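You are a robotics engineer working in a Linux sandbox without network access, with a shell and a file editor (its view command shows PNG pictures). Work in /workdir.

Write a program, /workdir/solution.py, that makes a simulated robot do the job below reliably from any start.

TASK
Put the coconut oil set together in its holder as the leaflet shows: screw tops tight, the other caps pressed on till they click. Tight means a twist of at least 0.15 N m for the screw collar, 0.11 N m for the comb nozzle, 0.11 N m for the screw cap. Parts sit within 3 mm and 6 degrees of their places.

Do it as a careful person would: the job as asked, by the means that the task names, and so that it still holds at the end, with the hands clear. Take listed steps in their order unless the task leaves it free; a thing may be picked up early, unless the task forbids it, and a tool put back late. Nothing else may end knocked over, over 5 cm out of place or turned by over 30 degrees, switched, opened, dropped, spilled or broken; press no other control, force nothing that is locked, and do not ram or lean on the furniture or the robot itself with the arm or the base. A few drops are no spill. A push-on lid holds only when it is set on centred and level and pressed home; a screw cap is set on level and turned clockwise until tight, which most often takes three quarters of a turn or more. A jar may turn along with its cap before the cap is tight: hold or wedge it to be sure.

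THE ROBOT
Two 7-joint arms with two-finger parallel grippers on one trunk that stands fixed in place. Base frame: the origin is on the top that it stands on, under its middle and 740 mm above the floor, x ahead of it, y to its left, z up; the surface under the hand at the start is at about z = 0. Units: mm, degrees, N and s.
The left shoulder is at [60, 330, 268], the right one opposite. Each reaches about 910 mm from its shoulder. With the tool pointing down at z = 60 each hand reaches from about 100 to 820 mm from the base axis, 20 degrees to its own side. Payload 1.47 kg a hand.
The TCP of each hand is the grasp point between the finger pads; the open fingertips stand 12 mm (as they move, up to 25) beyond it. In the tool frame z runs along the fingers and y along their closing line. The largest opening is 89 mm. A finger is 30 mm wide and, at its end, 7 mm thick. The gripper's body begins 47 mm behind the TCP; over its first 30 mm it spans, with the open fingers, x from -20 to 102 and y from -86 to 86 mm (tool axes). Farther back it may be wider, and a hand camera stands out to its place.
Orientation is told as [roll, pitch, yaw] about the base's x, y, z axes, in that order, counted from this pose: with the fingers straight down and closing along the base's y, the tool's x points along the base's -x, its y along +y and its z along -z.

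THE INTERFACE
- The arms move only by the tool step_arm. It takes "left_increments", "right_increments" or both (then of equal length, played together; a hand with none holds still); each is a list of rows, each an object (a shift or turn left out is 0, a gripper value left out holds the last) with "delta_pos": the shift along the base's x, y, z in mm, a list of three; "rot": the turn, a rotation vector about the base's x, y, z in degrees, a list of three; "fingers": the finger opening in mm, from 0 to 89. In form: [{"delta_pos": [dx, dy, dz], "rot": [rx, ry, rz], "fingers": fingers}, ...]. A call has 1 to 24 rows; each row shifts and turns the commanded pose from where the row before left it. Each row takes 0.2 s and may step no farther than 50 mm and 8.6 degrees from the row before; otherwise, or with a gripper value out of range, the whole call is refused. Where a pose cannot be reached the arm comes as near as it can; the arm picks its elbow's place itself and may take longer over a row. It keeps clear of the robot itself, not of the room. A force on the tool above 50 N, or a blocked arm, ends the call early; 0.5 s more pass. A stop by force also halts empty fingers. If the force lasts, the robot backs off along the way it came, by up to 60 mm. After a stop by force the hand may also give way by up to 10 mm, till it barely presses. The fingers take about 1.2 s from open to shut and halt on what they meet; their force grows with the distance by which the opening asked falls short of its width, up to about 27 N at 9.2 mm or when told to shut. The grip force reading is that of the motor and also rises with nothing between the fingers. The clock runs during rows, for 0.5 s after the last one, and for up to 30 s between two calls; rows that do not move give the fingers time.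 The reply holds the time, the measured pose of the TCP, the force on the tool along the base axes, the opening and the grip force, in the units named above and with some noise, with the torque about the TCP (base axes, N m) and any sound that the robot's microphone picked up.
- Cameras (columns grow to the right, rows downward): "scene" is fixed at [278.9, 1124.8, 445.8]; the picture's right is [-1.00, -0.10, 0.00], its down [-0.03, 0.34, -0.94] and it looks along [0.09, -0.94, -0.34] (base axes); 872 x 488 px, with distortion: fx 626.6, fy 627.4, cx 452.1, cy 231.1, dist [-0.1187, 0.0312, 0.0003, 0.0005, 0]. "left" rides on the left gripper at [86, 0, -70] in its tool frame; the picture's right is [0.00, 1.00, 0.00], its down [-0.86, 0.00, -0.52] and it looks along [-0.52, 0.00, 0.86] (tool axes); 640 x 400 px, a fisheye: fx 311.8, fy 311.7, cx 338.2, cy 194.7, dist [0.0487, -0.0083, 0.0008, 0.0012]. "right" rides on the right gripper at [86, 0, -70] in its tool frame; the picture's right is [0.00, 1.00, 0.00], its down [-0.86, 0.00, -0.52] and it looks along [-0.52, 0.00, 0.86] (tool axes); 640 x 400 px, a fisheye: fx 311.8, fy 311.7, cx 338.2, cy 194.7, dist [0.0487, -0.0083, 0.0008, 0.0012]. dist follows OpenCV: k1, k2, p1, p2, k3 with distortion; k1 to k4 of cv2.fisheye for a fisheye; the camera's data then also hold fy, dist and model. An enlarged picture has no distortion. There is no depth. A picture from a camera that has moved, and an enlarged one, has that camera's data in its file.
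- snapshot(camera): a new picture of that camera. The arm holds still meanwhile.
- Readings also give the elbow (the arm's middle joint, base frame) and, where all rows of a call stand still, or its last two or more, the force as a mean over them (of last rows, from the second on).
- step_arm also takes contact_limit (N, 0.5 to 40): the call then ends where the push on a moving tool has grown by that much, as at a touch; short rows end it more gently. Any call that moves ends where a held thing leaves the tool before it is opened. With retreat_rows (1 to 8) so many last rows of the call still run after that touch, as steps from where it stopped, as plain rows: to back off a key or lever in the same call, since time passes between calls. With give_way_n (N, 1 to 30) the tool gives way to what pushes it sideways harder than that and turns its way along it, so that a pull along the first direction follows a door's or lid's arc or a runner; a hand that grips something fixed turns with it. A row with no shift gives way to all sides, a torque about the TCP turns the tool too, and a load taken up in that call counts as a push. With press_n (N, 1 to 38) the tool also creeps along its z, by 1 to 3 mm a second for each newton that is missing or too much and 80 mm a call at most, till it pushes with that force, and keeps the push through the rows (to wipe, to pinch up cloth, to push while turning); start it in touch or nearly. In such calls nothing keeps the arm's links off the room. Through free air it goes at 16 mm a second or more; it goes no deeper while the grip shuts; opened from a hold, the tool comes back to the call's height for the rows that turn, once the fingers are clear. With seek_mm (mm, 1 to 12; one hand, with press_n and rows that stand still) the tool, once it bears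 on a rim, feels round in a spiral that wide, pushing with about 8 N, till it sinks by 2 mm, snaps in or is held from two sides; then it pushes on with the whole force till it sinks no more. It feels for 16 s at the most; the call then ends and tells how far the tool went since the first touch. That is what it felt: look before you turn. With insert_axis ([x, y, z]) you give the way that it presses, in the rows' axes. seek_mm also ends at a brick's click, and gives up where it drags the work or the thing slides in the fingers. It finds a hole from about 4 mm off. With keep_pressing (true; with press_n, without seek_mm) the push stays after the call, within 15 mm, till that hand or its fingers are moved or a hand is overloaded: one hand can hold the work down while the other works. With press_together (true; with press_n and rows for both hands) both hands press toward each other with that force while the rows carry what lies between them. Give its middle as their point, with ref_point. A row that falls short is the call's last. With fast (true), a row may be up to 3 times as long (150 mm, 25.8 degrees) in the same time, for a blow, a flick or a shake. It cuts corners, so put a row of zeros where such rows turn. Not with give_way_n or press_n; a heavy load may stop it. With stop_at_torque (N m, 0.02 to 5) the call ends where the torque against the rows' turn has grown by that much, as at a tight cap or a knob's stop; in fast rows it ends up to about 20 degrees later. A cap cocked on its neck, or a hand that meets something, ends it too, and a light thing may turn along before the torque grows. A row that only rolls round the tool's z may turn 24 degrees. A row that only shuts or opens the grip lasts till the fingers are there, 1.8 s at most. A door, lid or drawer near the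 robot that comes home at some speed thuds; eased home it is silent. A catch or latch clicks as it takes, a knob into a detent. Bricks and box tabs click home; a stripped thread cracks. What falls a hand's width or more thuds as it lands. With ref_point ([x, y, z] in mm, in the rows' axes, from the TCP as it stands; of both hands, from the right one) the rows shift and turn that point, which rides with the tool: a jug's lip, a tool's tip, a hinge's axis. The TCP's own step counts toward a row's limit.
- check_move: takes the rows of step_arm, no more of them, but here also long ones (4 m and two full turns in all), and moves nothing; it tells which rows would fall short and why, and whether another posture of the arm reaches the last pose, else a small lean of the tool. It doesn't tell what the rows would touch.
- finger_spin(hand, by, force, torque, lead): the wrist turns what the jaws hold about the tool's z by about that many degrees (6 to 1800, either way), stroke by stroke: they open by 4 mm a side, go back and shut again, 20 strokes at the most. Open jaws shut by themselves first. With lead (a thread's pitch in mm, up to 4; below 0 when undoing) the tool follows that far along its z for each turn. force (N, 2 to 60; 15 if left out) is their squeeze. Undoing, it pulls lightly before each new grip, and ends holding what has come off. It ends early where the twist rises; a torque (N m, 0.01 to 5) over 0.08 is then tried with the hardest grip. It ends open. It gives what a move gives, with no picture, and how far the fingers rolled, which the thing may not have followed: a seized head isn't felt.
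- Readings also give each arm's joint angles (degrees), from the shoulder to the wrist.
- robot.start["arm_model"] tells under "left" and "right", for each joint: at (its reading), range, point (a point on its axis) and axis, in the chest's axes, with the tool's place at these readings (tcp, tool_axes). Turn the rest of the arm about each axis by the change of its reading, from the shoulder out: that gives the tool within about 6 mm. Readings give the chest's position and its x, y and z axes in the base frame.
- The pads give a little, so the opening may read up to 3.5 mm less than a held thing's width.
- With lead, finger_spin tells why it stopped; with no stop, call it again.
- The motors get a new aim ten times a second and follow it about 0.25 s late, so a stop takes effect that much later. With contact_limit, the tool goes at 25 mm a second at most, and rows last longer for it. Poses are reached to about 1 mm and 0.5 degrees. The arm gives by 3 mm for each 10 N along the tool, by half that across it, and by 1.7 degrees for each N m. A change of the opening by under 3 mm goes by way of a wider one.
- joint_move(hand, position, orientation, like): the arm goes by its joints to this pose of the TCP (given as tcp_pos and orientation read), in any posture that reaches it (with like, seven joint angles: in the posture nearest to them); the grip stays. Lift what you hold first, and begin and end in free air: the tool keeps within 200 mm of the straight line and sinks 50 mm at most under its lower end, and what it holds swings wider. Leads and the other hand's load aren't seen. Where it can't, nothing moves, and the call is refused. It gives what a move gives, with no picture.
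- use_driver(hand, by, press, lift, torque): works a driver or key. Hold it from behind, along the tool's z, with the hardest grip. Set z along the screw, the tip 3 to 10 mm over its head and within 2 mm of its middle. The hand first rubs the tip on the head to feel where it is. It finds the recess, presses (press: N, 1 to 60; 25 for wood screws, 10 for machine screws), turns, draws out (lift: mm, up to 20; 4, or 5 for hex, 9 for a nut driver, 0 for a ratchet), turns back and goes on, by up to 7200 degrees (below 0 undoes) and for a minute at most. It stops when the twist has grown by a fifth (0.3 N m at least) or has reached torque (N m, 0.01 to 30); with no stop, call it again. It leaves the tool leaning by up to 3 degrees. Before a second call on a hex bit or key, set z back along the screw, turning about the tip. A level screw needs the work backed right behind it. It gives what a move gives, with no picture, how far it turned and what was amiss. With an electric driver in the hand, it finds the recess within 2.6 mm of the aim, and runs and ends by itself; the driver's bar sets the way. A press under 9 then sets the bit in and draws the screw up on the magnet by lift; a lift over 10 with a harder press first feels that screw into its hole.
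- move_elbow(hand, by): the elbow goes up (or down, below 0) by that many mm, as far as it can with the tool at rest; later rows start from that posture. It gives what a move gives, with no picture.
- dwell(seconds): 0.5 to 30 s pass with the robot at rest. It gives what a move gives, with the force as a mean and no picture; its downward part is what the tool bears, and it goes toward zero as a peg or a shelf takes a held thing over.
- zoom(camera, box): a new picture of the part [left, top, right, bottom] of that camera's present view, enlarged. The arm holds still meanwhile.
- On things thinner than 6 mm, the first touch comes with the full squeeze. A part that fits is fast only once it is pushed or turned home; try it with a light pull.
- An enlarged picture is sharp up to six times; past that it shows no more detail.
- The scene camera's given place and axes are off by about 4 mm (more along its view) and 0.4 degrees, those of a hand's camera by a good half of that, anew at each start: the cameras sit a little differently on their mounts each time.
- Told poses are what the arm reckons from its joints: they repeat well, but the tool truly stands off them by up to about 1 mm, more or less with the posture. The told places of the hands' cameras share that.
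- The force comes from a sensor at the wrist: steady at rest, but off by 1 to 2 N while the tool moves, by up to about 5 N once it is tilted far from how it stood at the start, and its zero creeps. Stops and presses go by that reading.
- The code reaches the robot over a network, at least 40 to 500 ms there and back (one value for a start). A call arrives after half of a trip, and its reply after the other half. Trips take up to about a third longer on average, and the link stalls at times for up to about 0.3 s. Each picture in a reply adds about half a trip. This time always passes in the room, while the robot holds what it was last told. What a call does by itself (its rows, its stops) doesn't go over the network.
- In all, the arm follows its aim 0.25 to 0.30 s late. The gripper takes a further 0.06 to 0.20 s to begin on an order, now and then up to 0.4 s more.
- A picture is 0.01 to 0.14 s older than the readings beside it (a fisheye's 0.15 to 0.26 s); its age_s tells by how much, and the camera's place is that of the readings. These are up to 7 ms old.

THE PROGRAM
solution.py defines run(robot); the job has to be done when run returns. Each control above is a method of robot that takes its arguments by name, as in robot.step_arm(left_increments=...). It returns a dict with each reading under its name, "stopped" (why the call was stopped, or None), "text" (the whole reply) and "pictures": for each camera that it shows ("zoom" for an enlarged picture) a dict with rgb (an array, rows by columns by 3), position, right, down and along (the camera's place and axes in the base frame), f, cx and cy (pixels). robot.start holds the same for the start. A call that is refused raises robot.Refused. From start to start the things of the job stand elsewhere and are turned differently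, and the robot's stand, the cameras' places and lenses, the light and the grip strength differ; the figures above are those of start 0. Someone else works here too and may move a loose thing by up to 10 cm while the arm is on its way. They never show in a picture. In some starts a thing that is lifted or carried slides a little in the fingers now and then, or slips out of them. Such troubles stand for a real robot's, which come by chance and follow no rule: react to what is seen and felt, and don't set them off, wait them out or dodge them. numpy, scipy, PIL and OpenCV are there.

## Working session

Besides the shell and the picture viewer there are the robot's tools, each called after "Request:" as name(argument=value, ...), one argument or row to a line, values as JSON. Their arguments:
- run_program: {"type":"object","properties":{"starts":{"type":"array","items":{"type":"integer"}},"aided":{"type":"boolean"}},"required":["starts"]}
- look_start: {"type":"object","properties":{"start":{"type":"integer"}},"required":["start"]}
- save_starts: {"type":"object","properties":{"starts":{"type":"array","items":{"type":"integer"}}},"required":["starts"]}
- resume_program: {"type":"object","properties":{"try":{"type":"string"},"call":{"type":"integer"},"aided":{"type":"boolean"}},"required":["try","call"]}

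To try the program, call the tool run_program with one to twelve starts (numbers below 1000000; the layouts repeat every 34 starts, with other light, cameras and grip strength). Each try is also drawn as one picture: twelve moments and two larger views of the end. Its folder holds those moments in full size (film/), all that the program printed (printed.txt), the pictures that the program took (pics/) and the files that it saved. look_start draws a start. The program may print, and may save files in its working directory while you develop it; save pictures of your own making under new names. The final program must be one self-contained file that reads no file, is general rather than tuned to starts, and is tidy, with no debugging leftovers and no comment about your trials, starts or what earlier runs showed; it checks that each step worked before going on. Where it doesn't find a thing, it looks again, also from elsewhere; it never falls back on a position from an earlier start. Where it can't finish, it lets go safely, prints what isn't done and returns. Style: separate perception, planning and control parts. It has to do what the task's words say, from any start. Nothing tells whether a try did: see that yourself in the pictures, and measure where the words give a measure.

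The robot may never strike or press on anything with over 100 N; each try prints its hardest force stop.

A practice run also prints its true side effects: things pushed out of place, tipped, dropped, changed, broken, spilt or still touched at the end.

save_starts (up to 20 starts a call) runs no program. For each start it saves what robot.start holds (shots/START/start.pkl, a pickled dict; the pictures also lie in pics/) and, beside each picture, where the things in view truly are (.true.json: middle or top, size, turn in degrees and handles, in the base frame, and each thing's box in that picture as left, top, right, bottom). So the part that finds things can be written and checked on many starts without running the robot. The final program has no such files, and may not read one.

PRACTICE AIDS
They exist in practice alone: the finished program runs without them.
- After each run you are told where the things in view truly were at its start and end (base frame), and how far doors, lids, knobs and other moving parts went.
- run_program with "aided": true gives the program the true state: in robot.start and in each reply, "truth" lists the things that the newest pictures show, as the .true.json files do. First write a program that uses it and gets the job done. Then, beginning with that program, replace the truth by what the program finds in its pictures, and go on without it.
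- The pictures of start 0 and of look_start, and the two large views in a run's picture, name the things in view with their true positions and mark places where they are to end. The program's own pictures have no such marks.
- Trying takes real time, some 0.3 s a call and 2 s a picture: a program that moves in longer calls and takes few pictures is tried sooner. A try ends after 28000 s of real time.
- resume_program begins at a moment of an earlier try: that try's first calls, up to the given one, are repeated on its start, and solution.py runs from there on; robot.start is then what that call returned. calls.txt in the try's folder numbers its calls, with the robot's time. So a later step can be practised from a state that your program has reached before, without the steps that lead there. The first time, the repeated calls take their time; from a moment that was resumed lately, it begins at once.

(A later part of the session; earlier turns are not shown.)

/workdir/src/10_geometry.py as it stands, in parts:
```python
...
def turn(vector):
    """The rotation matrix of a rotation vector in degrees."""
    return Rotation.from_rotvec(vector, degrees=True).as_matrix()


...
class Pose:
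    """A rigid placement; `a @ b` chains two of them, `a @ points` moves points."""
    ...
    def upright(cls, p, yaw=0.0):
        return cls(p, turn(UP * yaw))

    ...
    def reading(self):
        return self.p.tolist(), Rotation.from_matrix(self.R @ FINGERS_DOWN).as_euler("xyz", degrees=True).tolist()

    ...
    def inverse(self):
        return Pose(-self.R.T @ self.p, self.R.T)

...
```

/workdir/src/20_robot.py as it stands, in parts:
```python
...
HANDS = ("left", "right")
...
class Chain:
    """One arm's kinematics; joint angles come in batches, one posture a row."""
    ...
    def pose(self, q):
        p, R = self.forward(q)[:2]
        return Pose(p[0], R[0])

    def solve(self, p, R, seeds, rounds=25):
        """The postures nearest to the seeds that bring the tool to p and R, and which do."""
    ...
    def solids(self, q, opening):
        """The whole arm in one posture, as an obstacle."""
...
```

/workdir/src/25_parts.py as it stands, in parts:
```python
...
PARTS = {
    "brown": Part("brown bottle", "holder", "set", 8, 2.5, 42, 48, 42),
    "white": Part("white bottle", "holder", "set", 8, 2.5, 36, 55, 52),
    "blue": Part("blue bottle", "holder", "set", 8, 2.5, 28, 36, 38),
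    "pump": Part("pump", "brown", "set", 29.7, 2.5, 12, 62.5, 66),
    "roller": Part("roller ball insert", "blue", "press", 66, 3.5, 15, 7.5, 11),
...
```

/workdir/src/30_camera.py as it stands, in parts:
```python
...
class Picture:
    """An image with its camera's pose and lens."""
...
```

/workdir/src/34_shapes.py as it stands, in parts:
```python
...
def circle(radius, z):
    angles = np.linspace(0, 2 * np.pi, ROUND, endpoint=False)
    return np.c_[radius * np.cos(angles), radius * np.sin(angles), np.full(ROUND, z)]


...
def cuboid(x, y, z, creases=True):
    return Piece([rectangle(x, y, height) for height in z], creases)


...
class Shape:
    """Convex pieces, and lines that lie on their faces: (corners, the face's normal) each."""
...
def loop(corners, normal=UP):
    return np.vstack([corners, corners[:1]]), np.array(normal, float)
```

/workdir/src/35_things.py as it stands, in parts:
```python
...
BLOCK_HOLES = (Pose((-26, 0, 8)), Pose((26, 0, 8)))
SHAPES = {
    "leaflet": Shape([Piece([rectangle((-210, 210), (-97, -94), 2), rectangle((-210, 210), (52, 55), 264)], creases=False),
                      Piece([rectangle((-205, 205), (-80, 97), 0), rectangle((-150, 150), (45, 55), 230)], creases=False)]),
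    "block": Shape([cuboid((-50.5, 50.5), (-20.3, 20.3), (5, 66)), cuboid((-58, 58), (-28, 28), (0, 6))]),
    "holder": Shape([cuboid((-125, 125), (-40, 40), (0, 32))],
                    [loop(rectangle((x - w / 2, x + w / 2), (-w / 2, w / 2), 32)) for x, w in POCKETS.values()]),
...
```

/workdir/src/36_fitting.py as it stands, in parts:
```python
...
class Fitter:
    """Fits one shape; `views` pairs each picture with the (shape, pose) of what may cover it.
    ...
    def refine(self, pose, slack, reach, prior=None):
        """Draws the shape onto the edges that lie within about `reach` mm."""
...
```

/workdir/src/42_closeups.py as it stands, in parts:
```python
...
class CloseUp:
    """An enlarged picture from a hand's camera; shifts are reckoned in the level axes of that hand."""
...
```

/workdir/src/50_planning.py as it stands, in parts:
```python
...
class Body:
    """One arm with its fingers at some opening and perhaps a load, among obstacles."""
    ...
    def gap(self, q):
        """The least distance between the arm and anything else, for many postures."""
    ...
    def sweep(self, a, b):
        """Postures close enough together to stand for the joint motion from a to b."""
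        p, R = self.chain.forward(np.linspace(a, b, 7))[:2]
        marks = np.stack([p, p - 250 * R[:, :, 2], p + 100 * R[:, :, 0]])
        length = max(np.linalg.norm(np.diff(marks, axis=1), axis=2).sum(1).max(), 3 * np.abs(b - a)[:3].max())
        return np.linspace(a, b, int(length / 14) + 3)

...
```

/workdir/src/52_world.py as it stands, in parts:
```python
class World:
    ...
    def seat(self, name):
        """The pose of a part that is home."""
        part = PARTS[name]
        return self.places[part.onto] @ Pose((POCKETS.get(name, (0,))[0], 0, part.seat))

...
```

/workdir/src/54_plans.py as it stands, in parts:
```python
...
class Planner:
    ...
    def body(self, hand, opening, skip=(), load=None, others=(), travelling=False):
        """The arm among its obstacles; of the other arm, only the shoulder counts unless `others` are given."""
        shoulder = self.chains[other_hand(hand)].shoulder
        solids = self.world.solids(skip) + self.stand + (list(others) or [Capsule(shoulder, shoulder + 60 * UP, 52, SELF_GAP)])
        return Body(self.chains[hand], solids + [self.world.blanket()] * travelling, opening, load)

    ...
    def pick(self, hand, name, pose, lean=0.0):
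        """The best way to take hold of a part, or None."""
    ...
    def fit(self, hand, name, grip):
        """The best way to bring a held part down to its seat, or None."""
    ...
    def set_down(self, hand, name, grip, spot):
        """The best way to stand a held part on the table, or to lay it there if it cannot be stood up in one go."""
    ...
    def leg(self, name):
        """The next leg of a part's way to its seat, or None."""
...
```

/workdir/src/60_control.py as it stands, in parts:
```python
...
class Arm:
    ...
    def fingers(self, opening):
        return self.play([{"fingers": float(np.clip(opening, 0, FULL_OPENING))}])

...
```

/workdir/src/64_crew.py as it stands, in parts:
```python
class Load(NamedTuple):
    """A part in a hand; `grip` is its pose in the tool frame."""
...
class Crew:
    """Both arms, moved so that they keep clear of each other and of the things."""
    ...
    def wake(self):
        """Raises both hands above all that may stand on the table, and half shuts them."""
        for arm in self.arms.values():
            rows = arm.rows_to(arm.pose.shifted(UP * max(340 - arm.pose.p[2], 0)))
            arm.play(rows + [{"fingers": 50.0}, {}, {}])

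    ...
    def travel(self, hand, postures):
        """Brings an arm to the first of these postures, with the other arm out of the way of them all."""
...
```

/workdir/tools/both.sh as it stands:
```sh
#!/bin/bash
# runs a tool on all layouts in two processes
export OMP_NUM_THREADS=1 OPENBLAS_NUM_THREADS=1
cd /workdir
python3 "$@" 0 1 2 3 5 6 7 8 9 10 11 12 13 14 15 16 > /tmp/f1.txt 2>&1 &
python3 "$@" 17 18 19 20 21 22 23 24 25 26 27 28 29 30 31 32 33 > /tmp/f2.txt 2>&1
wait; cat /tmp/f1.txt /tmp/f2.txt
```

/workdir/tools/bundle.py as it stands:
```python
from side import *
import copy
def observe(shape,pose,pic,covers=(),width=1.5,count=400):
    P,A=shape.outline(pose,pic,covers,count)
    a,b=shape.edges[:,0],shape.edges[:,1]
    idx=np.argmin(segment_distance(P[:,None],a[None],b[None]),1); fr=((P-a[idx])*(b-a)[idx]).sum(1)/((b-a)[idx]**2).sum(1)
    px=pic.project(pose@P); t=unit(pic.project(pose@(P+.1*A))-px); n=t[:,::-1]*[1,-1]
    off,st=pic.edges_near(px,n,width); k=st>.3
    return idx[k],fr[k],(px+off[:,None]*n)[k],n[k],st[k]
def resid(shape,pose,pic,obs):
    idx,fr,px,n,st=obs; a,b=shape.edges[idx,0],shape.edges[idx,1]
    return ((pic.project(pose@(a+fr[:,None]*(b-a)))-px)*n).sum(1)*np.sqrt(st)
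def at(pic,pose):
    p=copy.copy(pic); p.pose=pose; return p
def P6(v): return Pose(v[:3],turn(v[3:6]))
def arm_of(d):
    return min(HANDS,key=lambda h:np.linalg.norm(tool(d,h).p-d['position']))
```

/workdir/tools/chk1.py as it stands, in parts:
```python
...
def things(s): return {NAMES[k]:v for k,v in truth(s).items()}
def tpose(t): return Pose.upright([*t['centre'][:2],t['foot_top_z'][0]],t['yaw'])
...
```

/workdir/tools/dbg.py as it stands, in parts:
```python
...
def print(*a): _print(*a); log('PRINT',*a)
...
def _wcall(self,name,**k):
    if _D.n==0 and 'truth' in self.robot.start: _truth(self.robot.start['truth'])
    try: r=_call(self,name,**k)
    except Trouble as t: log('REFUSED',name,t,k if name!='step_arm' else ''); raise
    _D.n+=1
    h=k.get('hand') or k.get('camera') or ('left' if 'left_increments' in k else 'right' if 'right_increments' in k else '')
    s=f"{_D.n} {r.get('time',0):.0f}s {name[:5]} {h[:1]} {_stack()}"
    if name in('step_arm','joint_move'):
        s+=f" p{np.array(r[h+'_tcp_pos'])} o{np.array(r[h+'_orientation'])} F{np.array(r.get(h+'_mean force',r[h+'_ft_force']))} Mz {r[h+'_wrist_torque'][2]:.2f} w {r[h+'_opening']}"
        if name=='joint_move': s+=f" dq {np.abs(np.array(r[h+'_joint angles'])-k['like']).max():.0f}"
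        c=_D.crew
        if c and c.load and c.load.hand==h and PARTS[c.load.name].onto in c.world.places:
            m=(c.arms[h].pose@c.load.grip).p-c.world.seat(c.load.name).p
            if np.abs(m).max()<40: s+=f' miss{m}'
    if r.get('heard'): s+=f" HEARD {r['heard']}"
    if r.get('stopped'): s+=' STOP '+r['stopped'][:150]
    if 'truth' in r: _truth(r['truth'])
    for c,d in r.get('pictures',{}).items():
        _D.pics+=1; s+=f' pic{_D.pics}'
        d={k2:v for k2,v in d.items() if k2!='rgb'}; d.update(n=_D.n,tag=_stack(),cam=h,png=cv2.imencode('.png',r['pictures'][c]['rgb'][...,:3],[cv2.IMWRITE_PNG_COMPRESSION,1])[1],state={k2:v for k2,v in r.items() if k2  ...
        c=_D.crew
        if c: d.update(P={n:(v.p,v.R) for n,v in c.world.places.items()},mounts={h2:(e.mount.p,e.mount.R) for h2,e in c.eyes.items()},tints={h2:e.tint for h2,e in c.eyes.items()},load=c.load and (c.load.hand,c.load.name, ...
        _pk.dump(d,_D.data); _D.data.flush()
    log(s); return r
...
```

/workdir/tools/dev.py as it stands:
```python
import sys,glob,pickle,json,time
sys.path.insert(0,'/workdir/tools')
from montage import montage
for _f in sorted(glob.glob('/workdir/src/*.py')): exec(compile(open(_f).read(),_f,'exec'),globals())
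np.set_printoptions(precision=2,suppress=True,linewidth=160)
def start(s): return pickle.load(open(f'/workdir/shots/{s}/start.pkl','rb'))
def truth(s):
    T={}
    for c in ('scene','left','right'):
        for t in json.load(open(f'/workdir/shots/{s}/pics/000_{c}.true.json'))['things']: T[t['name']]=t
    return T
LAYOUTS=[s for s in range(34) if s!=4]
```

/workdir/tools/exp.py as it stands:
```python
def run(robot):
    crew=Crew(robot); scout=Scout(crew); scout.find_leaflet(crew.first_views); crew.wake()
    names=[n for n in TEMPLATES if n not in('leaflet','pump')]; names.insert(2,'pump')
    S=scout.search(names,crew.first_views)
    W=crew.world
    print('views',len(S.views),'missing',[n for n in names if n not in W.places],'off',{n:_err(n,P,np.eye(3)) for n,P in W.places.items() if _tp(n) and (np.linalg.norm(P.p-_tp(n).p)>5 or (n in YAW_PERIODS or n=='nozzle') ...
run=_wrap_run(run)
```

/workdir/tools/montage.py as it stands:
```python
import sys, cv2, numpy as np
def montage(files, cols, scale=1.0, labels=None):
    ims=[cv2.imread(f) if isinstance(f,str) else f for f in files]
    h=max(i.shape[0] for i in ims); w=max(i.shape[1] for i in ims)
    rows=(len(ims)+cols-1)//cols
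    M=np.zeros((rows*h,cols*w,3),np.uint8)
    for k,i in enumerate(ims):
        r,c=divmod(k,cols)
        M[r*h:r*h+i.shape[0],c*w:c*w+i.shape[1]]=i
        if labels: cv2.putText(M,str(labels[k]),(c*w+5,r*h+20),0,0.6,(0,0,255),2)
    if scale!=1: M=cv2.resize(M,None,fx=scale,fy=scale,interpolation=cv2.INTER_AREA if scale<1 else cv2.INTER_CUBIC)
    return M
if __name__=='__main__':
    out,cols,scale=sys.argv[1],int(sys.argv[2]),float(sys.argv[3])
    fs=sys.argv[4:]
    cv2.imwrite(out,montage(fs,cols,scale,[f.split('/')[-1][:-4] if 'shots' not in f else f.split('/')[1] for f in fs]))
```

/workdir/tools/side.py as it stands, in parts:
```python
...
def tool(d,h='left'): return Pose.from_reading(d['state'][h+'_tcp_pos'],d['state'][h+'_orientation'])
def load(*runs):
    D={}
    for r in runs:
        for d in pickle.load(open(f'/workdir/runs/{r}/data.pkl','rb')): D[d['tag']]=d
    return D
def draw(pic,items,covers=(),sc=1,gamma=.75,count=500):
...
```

```bash
cd /workdir && cut -c1-190 runs/022_start3/log.txt | grep -v "^   fit pump" | head -150; tail -1 runs/022_start0/log.txt
```

```text
   cand leaflet 0.53[552.  -7.] 0.44[483.  71.] 0.41[624.  40.] 0.41[551.  70.]
   fit leaflet find_leaflet sup 0.48/546 d[ 2.5 -3.1  0. ] r[ 0.  0. -1.]
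1 5s step_ l wake p[438.  467.3 340.3] o[ 0.1 -0.3  0. ] F[-0.2 -0.1 -0.2] Mz -0.01 w 50.1
2 8s step_ r wake p[461.8  23.3 353.9] o[0. 0. 0.] F[-0.1 -0.1  0.1] Mz 0.00 w 50.1
3 0s snaps s view<search pic1
4 0s zoom l look<calibrate<search pic2
   fit fingers calibrate<search sup 0.71/150 d[-1.7 -2.3  2.6] r[-0. -0.  0.]
5 0s zoom r look<calibrate<search pic3
   fit fingers calibrate<search sup 0.69/128 d[ 0.2 -0.7 -1.2] r[-0.1 -0.   0. ]
6 0s snaps l glance<view<search pic4
7 0s snaps r glance<view<search pic5
   cand holder 0.76(7) 0.63(56) 0.27(137) 0.26(280)
8 0s zoom l look<_close_up<_examine pic6
   bears holder identify<_examine<search False sup 0.14/300 col 0.34 tilt 0 at[496.4 315.4   0. ] true[100.4 120.4   0. ] -167.7
   cand block 0.71(42) 0.61(34) 0.55(942) 0.30(902)
   cand brown 0.65(5) 0.44(312) 0.34(317) 0.28(254)
9 0s zoom l look<_close_up<_examine pic7
   bears brown identify<_examine<search True sup 0.80/281 col 0.26 tilt 0 at[522.6 393.6   0. ] true[ 1.6 -1.4  0. ] -0.1
   cand white 0.74(3) 0.56(305) 0.51(474) 0.48(349)
10 0s zoom l look<_close_up<_examine pic8
   bears white identify<_examine<search False sup 0.27/272 col 0.82 tilt 0 at[446.3 302.    0. ] true[-313.7   -2.     0. ] 9.3
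11 0s zoom l look<_close_up<_examine pic9
   bears white identify<_examine<search False sup 0.20/278 col 0.87 tilt 0 at[406.  263.9   0. ] true[-354.   -40.1    0. ] 9.5
   cand blue 0.85(2) 0.32(314) 0.28(368) 0.28(436)
12 0s zoom l look<_close_up<_examine pic10
   bears blue identify<_examine<search True sup 0.65/262 col 0.51 tilt 0 at[619.7 329.7   0. ] true[ 2.7 -2.3  0. ] -0.3
   cand nozzle 1.00(2) 0.58(39) 0.57(91) 0.29(377)
   cand hood 0.86(16) 0.86(7) 0.65(327) 0.57(252)
   cand collar 0.91(23) 0.83(15) 0.32(126) 0.31(405)
   cand tip 1.09(1) 0.37(192) 0.29(341) 0.25(502)
13 0s zoom r look<_close_up<_examine pic11
   bears tip identify<_examine<search True sup 0.93/300 col 1.00 tilt 0 at[524.5 185.    0. ] true[0.5 2.  0. ]
   cand button 0.87(11) 0.80(32) 0.70(297) 0.67(327)
14 0s zoom r look<_close_up<_examine pic12
   bears button identify<_examine<search False sup 0.15/300 col 0.87 tilt 0 at[368.6 106.1   0. ] true[276.6 140.1   0. ]
15 0s zoom r look<_close_up<_examine pic13
   bears button identify<_examine<search False sup 0.14/300 col 0.96 tilt 0 at[368.7 106.3   0. ] true[276.7 140.3   0. ]
   cand roller 1.11(2) 0.84(387) 0.78(396) 0.77(326)
16 0s zoom r look<_close_up<_examine pic14
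   bears roller identify<_examine<search True sup 0.80/168 col 0.96 tilt 0 at[379.1  59.9   0. ] true[-0.9  1.9  0. ]
   cand cap 0.79(145) 0.75(231) 0.74(454) 0.74(10)
17 0s zoom l look<_close_up<_examine pic15
   bears cap identify<_examine<search False sup 0.15/300 col 0.72 tilt 0 at[332.8  91.4   0. ] true[223.8  67.4   0. ]
18 0s zoom l look<_close_up<_examine pic16
   bears cap identify<_examine<search False sup 0.22/300 col 0.83 tilt 0 at[504.8 244.7   0. ] true[395.8 220.7   0. ]
19 23s joint r joints<_reach<travel p[323.8 -16.  330.2] o[  0.  25. -40.] F[ 0.  -0.5 -0.2] Mz -0.02 w 50.1 dq 1
20 0s snaps r glance<view<search pic17
   cand holder 0.82(3) 0.23(137) 0.19(349) 0.16(228)
21 0s zoom r look<_close_up<_examine pic18
   bears holder identify<_examine<search True sup 0.86/300 col 0.68 tilt 0 at[397.7 196.4   0. ] true[1.7 1.4 0. ] -0.5
   cand block 0.86(25) 0.55(942) 0.30(902) 0.29(874)
22 0s zoom r look<_close_up<_examine pic19
   bears block identify<_examine<search True sup 0.58/187 col 0.92 tilt 0 at[207.1  17.2  -0. ]
23 0s zoom r look<_close_up<_examine_block pic20
   bears pump _examine_block<_examine<search False sup 0.17/141 col 1.00 tilt 0 at[229.   38.4   8. ] true[-2.  -1.6 -0. ]
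   cand white 0.75(3) 0.36(877) 0.35(688) 0.33(631)
   cand nozzle 1.02(2) 0.48(95) 0.38(387) 0.38(328)
   cand hood 0.98(6) 0.36(159) 0.30(238) 0.28(368)
24 0s zoom r look<_close_up<_examine pic21
   bears hood identify<_examine<search True sup 0.83/300 col 0.57 tilt 0 at[253.8 221.5   0. ] true[1.8 2.5 0. ]
   cand collar 1.02(5) 0.38(248) 0.38(405) 0.35(405)
25 0s zoom r look<_close_up<_examine pic22
   bears collar identify<_examine<search True sup 0.83/269 col 0.67 tilt 0 at[134.2  91.8   0. ] true[0.2 1.8 0. ]
   cand button 0.79(133) 0.76(5) 0.65(375) 0.62(328)
26 0s zoom r look<_close_up<_examine pic23
   bears button identify<_examine<search False sup 0.14/248 col 0.57 tilt 0 at[214.  -16.1   0. ] true[122.   17.9   0. ]
27 0s zoom r look<_close_up<_examine pic24
   bears button identify<_examine<search True sup 0.92/300 col 0.51 tilt 0 at[ 91.4 -31.4   0. ] true[-0.6  2.6  0. ]
   cand cap 0.82(2) 0.72(323) 0.71(303) 0.70(679)
28 0s zoom r look<_close_up<_examine pic25
   bears cap identify<_examine<search True sup 0.69/300 col 0.20 tilt 0 at[108.7  26.4   0. ] true[-0.3  2.4  0. ]
29 32s joint l joints<_reach<travel p[470.2 329.4 329.8] o[  0.2  25.  -90. ] F[-0.1  0.  -0.1] Mz 0.01 w 50.1 dq 1
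30 0s snaps l glance<view<search pic26
   cand white 0.73(2) 0.36(877) 0.30(897) 0.30(879)
31 0s zoom l look<_close_up<_examine pic27
   bears white identify<_examine<search True sup 0.91/272 col 0.84 tilt 0 at[761.4 300.5   0. ] true[ 1.4 -3.5  0. ] 0.2
   cand nozzle 1.04(2) 0.38(387) 0.38(328) 0.37(534)
32 0s zoom l look<_close_up<_examine pic28
   bears nozzle identify<_examine<search True sup 0.54/242 col 0.97 tilt 0 at[326.9 444.6   0. ] true[ 0.8 -0.3  0. ] 58.0
33 68s joint l joints<_reach<retire p[445.3 189.9 378.2] o[  0.    0.  160.2] F[-0.1  0.  -0.1] Mz 0.00 w 50.1 dq 3
PRINT the left arm finds no way
34 100s joint r joints<_reach<retire p[374.2 -66.6 377.7] o[   0.1    0.1 -140.2] F[-0.3 -0.2  0.1] Mz 0.00 w 50.1 dq 3
35 132s joint l joints<joints<joints p[397.2 488.6 393.8] o[   0.5    0.1 -154.8] F[-0.4 -0.1 -0.3] Mz -0.02 w 50.1 dq 0
36 134s joint l joints<joints<joints p[173.8 645.3 406. ] o[   0.5    0.  -109.7] F[-0.5 -0.3 -0.2] Mz -0.01 w 50.1 dq 1
37 137s joint l joints<joints<_reach p[-184.2  418.   417.9] o[  0.2  -0.1 -19.9] F[-0.4 -0.1  0. ] Mz 0.00 w 50.1 dq 6
38 151s joint r joints<_reach<retire p[374.3 -66.7 377.7] o[   0.1    0.1 -140.1] F[-0.6 -0.4  0.2] Mz 0.00 w 50.1 dq 3
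PRINT the right arm finds no way
39 170s joint l joints<joints<joints p[ 39.5 591.2 417.9] o[   6.2   -0.6 -111.7] F[-0.4 -0.1  0.1] Mz -0.01 w 50.1 dq 1
40 172s joint l joints<joints<joints p[291.6 459.9 419.6] o[ 11.1   5.7 157. ] F[-0.4 -0.1 -0.2] Mz 0.00 w 50.1 dq 1
41 174s joint l joints<joints<joints p[280.5 171.2 423.6] o[10.  15.7 65.7] F[-0.1 -0.3 -0.4] Mz -0.02 w 50.1 dq 0
42 176s joint l joints<joints<joints p[ 11.2  54.3 429.9] o[  0.1  24.7 -27.9] F[ 0.  -0.5 -0.3] Mz -0.02 w 50.1 dq 1
43 177s joint l joints<_reach<travel p[-11.4 -73.7 329.5] o[  0.1  25.  -10.2] F[-0.4 -0.8 -0.1] Mz -0.04 w 50.1 dq 3
44 0s snaps l glance<view<search pic29
45 0s zoom r look<_close_up<_examine_block pic30
   bears pump _examine_block<_examine<search True sup 0.75/123 col 0.98 tilt 0 at[230.7  39.1   8. ] true[-0.3 -0.9 -0. ]
PRINT views 9 missing [] off {'nozzle': ' true[ 0.8 -0.3  0. ] 58.0'}
END calls 45 pics 30 cpu 212 real 473 MB 290
END calls 29 pics 25 cpu 19 real 112 MB 285
```

```bash
cd /workdir && cat > tools/rv.py <<'E'
"""rv.py RUN pic[:name,name] ... -> view/a.png ; names are drawn at the believed place, NAME! at the true one"""
from side import *
import os
def pics(run):
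    f=open(glob.glob(f'/workdir/runs/{run}*/data.pkl')[0] if '_' not in run else f'/workdir/runs/{run}/data.pkl','rb'); out=[None]
    while True:
        try: out.append(pickle.load(f))
        except Exception: return out
def tp(d,n):
    t=d['T'][n]; P=Pose.upright([*t['centre'][:2],t['foot_top_z'][0]],t['yaw']); return P@Pose([-3.5,0,0]) if n=='nozzle' else P
def closeup(d):
    d['rgb']=cv2.imdecode(d['png'],1); h=d['cam']
    if h=='scene': return CloseUp(Picture(d),None,Pose(),50)
    T=tool(d,h); return CloseUp(Picture(d,T@Pose(*d['mounts'][h])),d['tints'][h],T,d['state'][h+'_opening'])
def places(d):
    P={n:Pose(*v) for n,v in d['P'].items()}
    if d['load']: h,n,p,R=d['load']; P[n]=tool(d,h)@Pose(p,R)
    return P
if __name__=='__main__':
    ims=[];labs=[]; scale=float(os.environ.get('S',.6))
    for a in sys.argv[1:]:
        if '_' in a: D=pics(a); continue
        k,names=(a.split(':')+[''])[:2]; d=D[int(k)]; v=closeup(d); P=places(d)
        ims.append(draw(v.picture,[(SHAPES[n.strip('!')],tp(d,n[:-1]) if n[-1]=='!' else P[n]) for n in names.split(',') if n],v.hand,count=150)); labs.append(a)
    cv2.imwrite('/workdir/view/a.png',montage(ims,min(len(ims),int(os.environ.get('C',3))),scale,labs))
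E
rm view/a.png; python3 tools/rv.py 022_start3 6:holder! 20:pump!,block 28:nozzle! 4 17 29
```

```text
Traceback (most recent call last):
  File "/workdir/tools/rv.py", line 23, in <module>
    k,names=(a.split(':')+[''])[:2]; d=D[int(k)]; v=closeup(d); P=places(d)
                                                    ~~~~~~~^^^
  File "/workdir/tools/rv.py", line 14, in closeup
    T=tool(d,h); return CloseUp(Picture(d,T@Pose(*d['mounts'][h])),d['tints'][h],T,d['state'][h+'_opening'])
  File "/workdir/tools/side.py", line 12, in tool
    def tool(d,h='left'): return Pose.from_reading(d['state'][h+'_tcp_pos'],d['state'][h+'_orientation'])
                                                   ~~~~~~~~~~^^^^^^^^^^^^^^
KeyError: 'left_tcp_pos'
```

View /workdir/view/a.png

```text
The path /workdir/view/a.png does not exist. Please provide a valid path.
```

```bash
cd /workdir && sed -i "s/state={k2:v for k2,v in r.items() if k2 not in('pictures','text')}/state={k2:v for k2,v in self.state.items() if k2 not in('pictures','text','truth','arm_model')}/" tools/dbg.py && python3 - <<'E'
p='/workdir/tools/rv.py'; s=open(p).read()
s=s.replace("    T=tool(d,h);","    if h+'_opening' not in d['state']: return CloseUp(Picture(d),d['tints'][h],Picture(d).pose@Pose(*d['mounts'][h]).inverse(),50)\n    T=tool(d,h);")
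open(p,'w').write(s)
E
python3 tools/rv.py 022_start3 6:holder! 20:pump!,block 28:nozzle! 4 17 29
```

```text
(no output)
```

View /workdir/view/a.png

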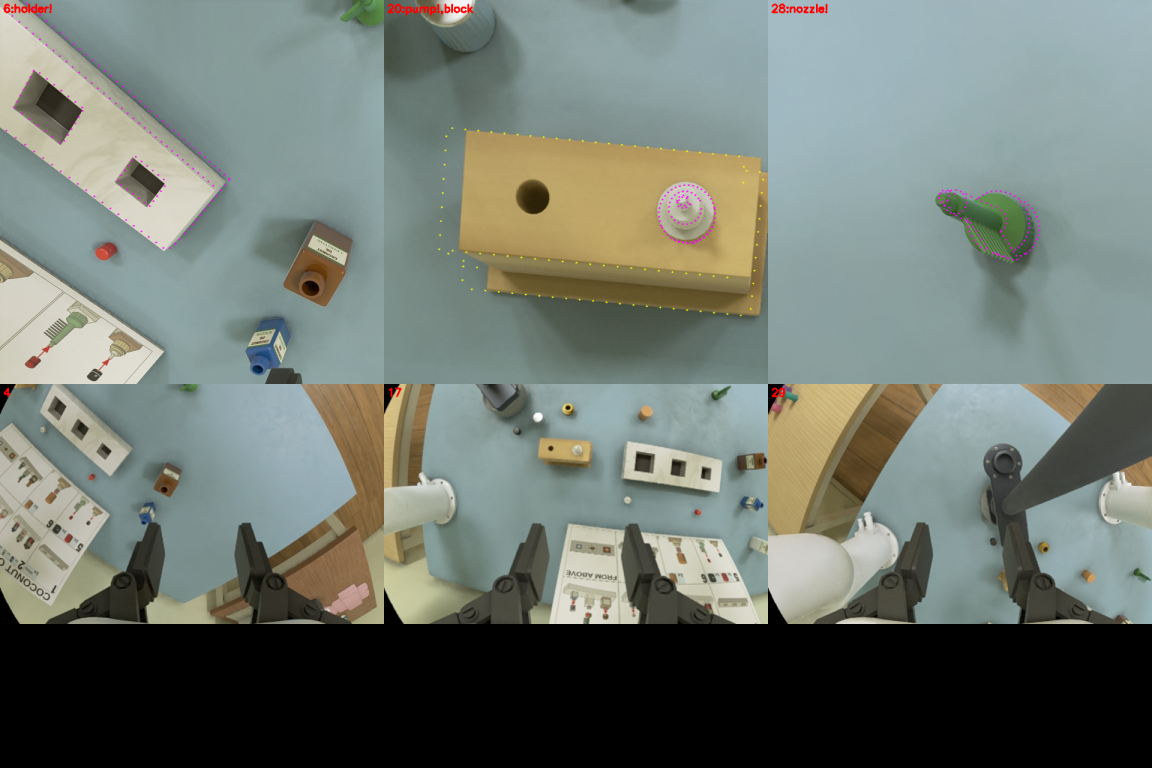

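```bash
cd /workdir && cat > /tmp/d.py <<'E'
import sys; sys.path.insert(0,'/workdir/tools')
from rv import *
ims=[]
for run in('022_start3','022_start0'):
  D=pics(run)
  for k,d in enumerate(D):
    if d and '_examine_block' in d['tag'] or d and k in (19,) and run[-1]=='3':
        v=closeup(d); B=tp(d,'pump')@BLOCK_HOLES[0].inverse(); print(run,k,B.inverse()@v.picture.pose.p)
        ims.append(draw(v.picture,[(SHAPES['block'],B)],v.hand,count=200))
cv2.imwrite('view/a.png',montage(ims,2,.8))
E
rm view/a.png; python3 /tmp/d.py
```

```text
022_start3 19 [-48.42  57.77 429.4 ]
022_start3 20 [-48.42  57.77 429.4 ]
022_start3 30 [-137.72  184.41  447.6 ]
022_start0 18 [-43.54  14.99 312.  ]
```

View /workdir/view/a.png

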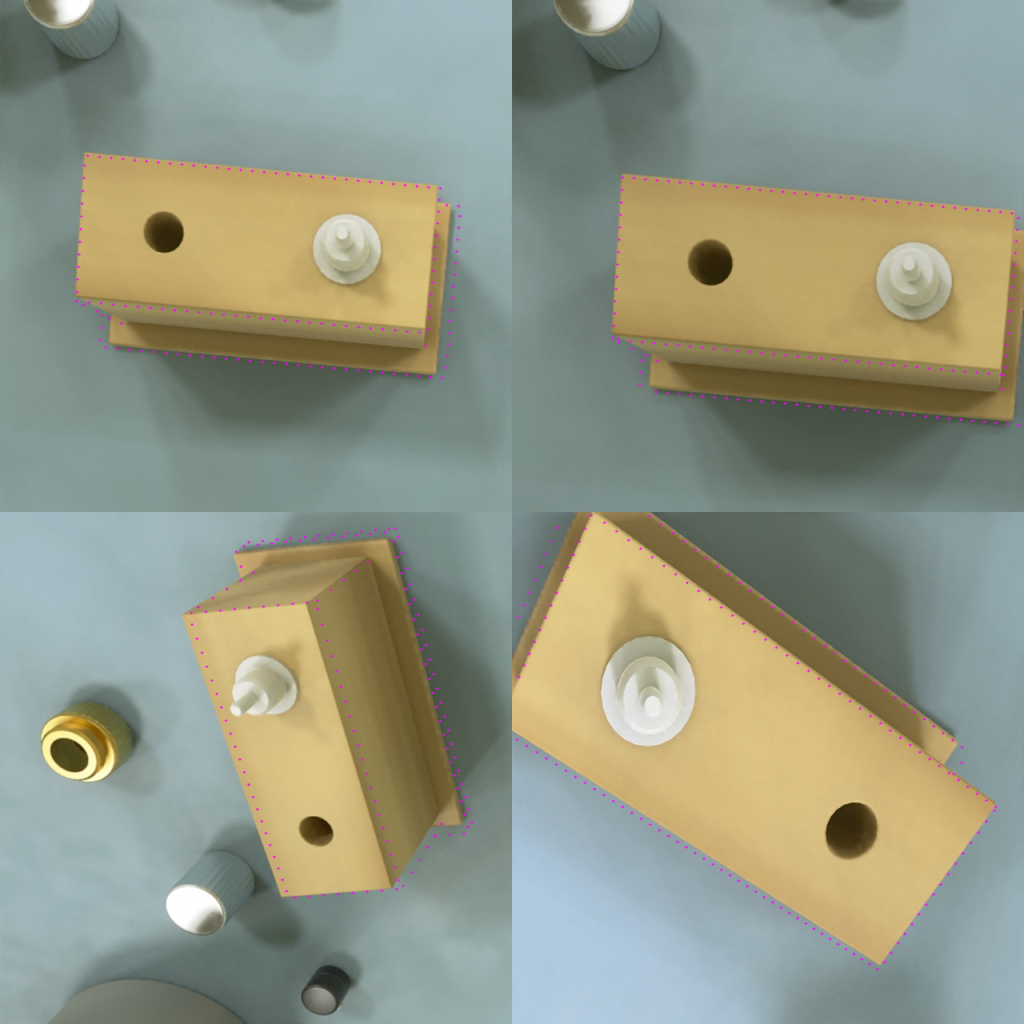

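```bash
cd /workdir && cat > /tmp/d.py <<'E'
import sys; sys.path.insert(0,'/workdir/tools')
from rv import *
V=[]
for run,ks in(('022_start3',(19,30)),('022_start0',(17,18))):
  D=pics(run)
  for k in ks: d=D[k]; V.append((closeup(d),tp(d,'pump')@BLOCK_HOLES[0].inverse()))
def mk(x): return Shape([cuboid((-x[0],x[0]),(-x[1],x[1]),(x[4]-1,66)),cuboid((-x[2],x[2]),(-x[3],x[3]),(0,x[4]))],[loop(circle(x[5],66)+[k*x[6],0,0]) for k in(-1,1)])
def sc(x): return np.mean([Fitter(mk(x),[(v.picture,v.hand)]).refine(B,(3,3,0,0,0,2),2.5).support for v,B in V])
x=np.array([50,20,55,27.5,4,5.7,26.]); best=sc(x)
for it in range(2):
  for i in range(7):
    for d in(-1,1,-.5,.5):
        y=x.copy(); y[i]+=d*(1 if it==0 else .5); s=sc(y)
        if s>best: best,x=s,y
  print(x,best)
E
python3 /tmp/d.py
```

```text
[50.  20.  55.5 28.   5.   5.7 26. ] 0.7345263930392691
[50.25 20.   55.25 28.    4.25  5.7  26.25] 0.7836797255551202
```

```bash
cd /workdir && python3 - <<'E'
p='/workdir/src/35_things.py'; s=open(p).read()
s=s.replace('''    "block": Shape([cuboid((-50.5, 50.5), (-20.3, 20.3), (5, 66)), cuboid((-58, 58), (-28, 28), (0, 6))]),''',
'''    "block": Shape([cuboid((-50.1, 50.1), (-20, 20), (4, 66)), cuboid((-55.2, 55.2), (-28, 28), (0, 4.5))],
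                   [loop(circle(5.7, 66) + hole.p * [1, 0, 0]) for hole in BLOCK_HOLES]),''')
open(p,'w').write(s)
E
cat > tools/fake.py <<'E'
from chk1 import *
class Fake:
    class Refused(Exception): pass
    def __init__(s,n):
        s.start=start(n); s.st=dict(s.start); chest=Pose(s.st["chest position"],np.transpose(s.st["chest axes"])); s.ch={h:Chain(s.st['arm_model'][h],chest) for h in HANDS}; s.moves=0
    def set(s,h,q):
        s.st=dict(s.st); p,o=s.ch[h].pose(q).reading(); s.st.update({h+'_joint angles':list(q),h+'_tcp_pos':p,h+'_orientation':o,'stopped':None}); return s.st
    def joint_move(s,hand,position,orientation,like): s.moves+=1; return s.set(hand,like)
    def step_arm(s,**k):
        for h in HANDS:
            for r in k.get(h+'_increments',[]):
                q=np.array(s.st[h+'_joint angles']); P=s.ch[h].pose(q)
                q=s.ch[h].solve(P.p+r.get('delta_pos',0),turn(r.get('rot',(0,0,0)))@P.R,q)[0][0]; s.set(h,q)
                if 'fingers' in r: s.st[h+'_opening']=r['fingers']
        return s.st
def crew_for(n):
    R=Fake(n); C=Crew(R); W=C.world
    for m,t in things(n).items(): W.places[m]=tpose(t)
    W.places['nozzle']=W.places['nozzle']@Pose([-3.5,0,0]); W.places['block']=W.places['pump']@BLOCK_HOLES[0].inverse()
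    C.wake(); return R,C
if __name__=='__main__':
  for s in map(int,sys.argv[1:]):
    t0=time.time(); R,C=crew_for(s); W,P=C.world,C.planner; out=[]
    def go(m,tag):
        t=time.time(); k=R.moves
        try: C.travel(m.hand,m.postures); r=''
        except Trouble as e: r='!!'; C.link.state=R.set(m.hand,m.postures[0])
        t=time.time()-t
        if r or t>3 or R.moves-k>6: out.append(f'{tag}{m.hand[0]}{r}:{R.moves-k}/{t:.0f}s')
    for n in PARTS:
        for k in range(3):
            if n not in W.places: break
            L=P.leg(n)
            if not L: out.append(n+' NOLEG'); break
            h=L.pick.hand; C.arms[h].fingers(PARTS[n].width+14); go(L.pick,n+'-pick-'); grip=L.pick.goal.inverse()@W.places.pop(n); C.load=Load(h,n,grip); C.arms[h].fingers(PARTS[n].width)
            m=P.fit(h,n,grip) if L.spot is None else P.set_down(h,n,grip,L.spot)
            if not m: out.append(n+' NOFIT'); C.load=None; break
            go(m,n+'-put-'); C.load=None; W.places[n]=m.goal@grip
            if L.spot is None: break
        W.places[n]=W.seat(n)
    print(s,*out,f'moves {R.moves} {time.time()-t0:.0f}s',flush=True)
E
cat > /tmp/d.py <<'E'
import sys; sys.path.insert(0,'/workdir/tools')
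from fake import *
R,C=crew_for(3); b=C.planner.body('left',50,others=C.solids('right'),travelling=True); q=C.arms['left'].q
print(len(b.solids),len(b.balls))
for n in(1,5,30,300):
    t=time.time(); b.gap(np.tile(q,(n,1))); print(n,round((time.time()-t)*1000,1),'ms')
for h in HANDS: print(h,[(q.round().astype(int)[[0,1,3]].tolist()) for q,_ in C.planner.rests[h]])
E
python3 /tmp/d.py; timeout 550 tools/both.sh tools/fake.py
```

```text
60 85
1 5.5 ms
5 5.9 ms
30 7.6 ms
300 26.2 ms
left [[-140, -38, 119], [-120, -38, 119], [160, -38, 119], [-100, -38, 119], [-80, -38, 119], [140, -38, 119], [-60, -38, 119], [-40, -38, 119], [-20, -38, 119], [0, -38, 119], [100, -38, 119], [20, -38, 119], [40, -38, 119], [80, -38, 119], [60, -38, 119], [-140, -12, 106], [-120, -12, 106], [160, -12, 106], [-100, -12, 106], [-80, -12, 106], [-60, -12, 106], [-40, -12, 106], [-20, -12, 106], [0, -12, 106], [100, -12, 106], [20, -12, 106], [40, -12, 106], [80, -12, 106], [60, -12, 106], [-160, -38, 119], [-160, -12, 106]]
right [[140, -12, 105], [80, -12, 105], [-160, -12, 105], [60, -12, 105], [40, -12, 105], [-140, -12, 105], [-160, -38, 119], [60, -38, 119], [40, -38, 119], [-140, -38, 119], [-120, -38, 119], [160, -38, 119], [160, -12, 105]]
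```

```bash
cd /workdir && pkill -f fake.py; cat /tmp/f1.txt /tmp/f2.txt
```

```text
0 button-pick-l!!:2/95s button-put-l!!:1/110s hood-pick-l:5/4s hood-put-l:3/7s moves 34 227s
1 brown-pick-l!!:2/98s roller-put-r:5/4s hood-pick-l!!:2/96s moves 49 210s
2 moves 37 11s
3 cap-put-r:3/16s button-put-r:3/30s moves 45 61s
5 moves 46 17s
6 moves 52 16s
17 pump-put-l:2/14s roller-put-r:3/19s hood-pick-l:2/7s hood-put-l:3/5s moves 44 61s
18 white-pick-r!!:2/89s white-put-r!!:2/82s moves 36 184s
19 nozzle-pick-r:4/58s nozzle-put-r:3/62s moves 48 135s
20 moves 39 14s
21 moves 37 12s
```

```bash
cd /workdir && cat > /tmp/d.py <<'E'
import sys; sys.path.insert(0,'/workdir/tools')
import fake
from fake import *
import dev
src=open('/workdir/tools/fake.py').read()
_r=Body.route
def route(self,a,b,up=None):
    t=time.time(); r=_r(self,a,b,up); t=time.time()-t
    if t>1.5:
        print('route',self.chain.shoulder[1].round(),np.round(a).astype(int),np.round(b).astype(int),'gaps',self.gap([a,b]).round(),'p',self.chain.pose(a).p.round(),self.chain.pose(b).p.round(),'->',r and len(r),round(t),'s',flush=True)
        q=self.sweep(np.array(a),np.array(b)); g=self.gap(q); print('   direct',g[::3].round().astype(int),flush=True)
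        global N; N+=1
        if N>=2: sys.exit()
    return r
N=0
Body.route=route
exec(src[src.index("if __name__"):])
E
for s in 0 1 18 19; do timeout 100 python3 /tmp/d.py $s > /tmp/o$s.txt 2>&1 & done; wait; cat /tmp/o0.txt /tmp/o1.txt /tmp/o18.txt /tmp/o19.txt
```

```text
route 330.0 [ -5 -35   0 152   0  64   7] [ 87   2   0 129   0  50   5] gaps [15. 25.] p [350. 353. 209.] [  82. -117.  150.] -> None 27 s
   direct [ 15  10  25  48  60  39  18  -1 -19 -35 -49 -51 -73 -76 -69 -50 -20   9  31  25]
route -330.0 [ 60 -12   0 106   0  87   0] [140 -12   0 106   0  87   0] gaps [60. 35.] p [265.  25. 378.] [-254.  -67.  378.] -> None 11 s
   direct [ 60  60  60  60  60  60  60  59  37  10 -13 -30 -43 -57 -41 -12   5  27]
route -330.0 [ 38 -46   0 160   0  66   8] [140 -38   0 119   0 100   0] gaps [60. 39.] p [ 255. -180.  194.] [-139. -163.  418.] -> None 21 s
   direct [ 60  60  60  60  53  40  29  20  13   9   6   6 -16 -36  -8  24  34  39]
route -330.0 [ 38 -46   0 160   0  66   8] [140 -12   0 106   0  87   0] gaps [60. 35.] p [ 255. -180.  194.] [-254.  -66.  378.] -> None 18 s
   direct [ 60  60  60  60  60  59  53  49  48  49  34   6 -21 -35 -54 -63 -62 -41  -8  14  35]
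route -330.0 [-61 -27  29 120  13  84 144] [ 67 -15  -1 137  13  67  48] gaps [60. 60.] p [ 392. -470.  340.] [158.   2. 197.] -> 2 6 s
   direct [60 60 60 60 60 60 60 60 49 34 22  0 -1  8 34 60]
route -330.0 [-24 -44  -1 157   3  82  13] [ 91   3   0 118   0  59  89] gaps [60. 25.] p [ 241. -400.  197.] [ 54. 146. 201.] -> None 27 s
   direct [ 60  60  60  60  60  60  60  43  14 -21 -57 -64 -77 -96 -86 -61 -21  22  51]
route 330.0 [ 40 -12   0 106   0  87   0] [160 -12   0 106   0  87   0] gaps [60. 60.] p [374.  67. 378.] [-325.  190.  378.] -> None 22 s
   direct [ 60  60  60  60  27  -1 -12  -2  -3  14  44  60  54  30   7 -15 -39 -43 -68 -43 -16   7  32  59  60  60]
route 330.0 [ 40 -12   0 106   0  87   0] [140 -38   0 119   0 100   0] gaps [60. 56.] p [374.  67. 378.] [-139.  163.  418.] -> None 9 s
   direct [ 60  60  60  60  37  29  40  52  60  60  43  16  -1  -7 -10 -34 -10  20  48  56]
```

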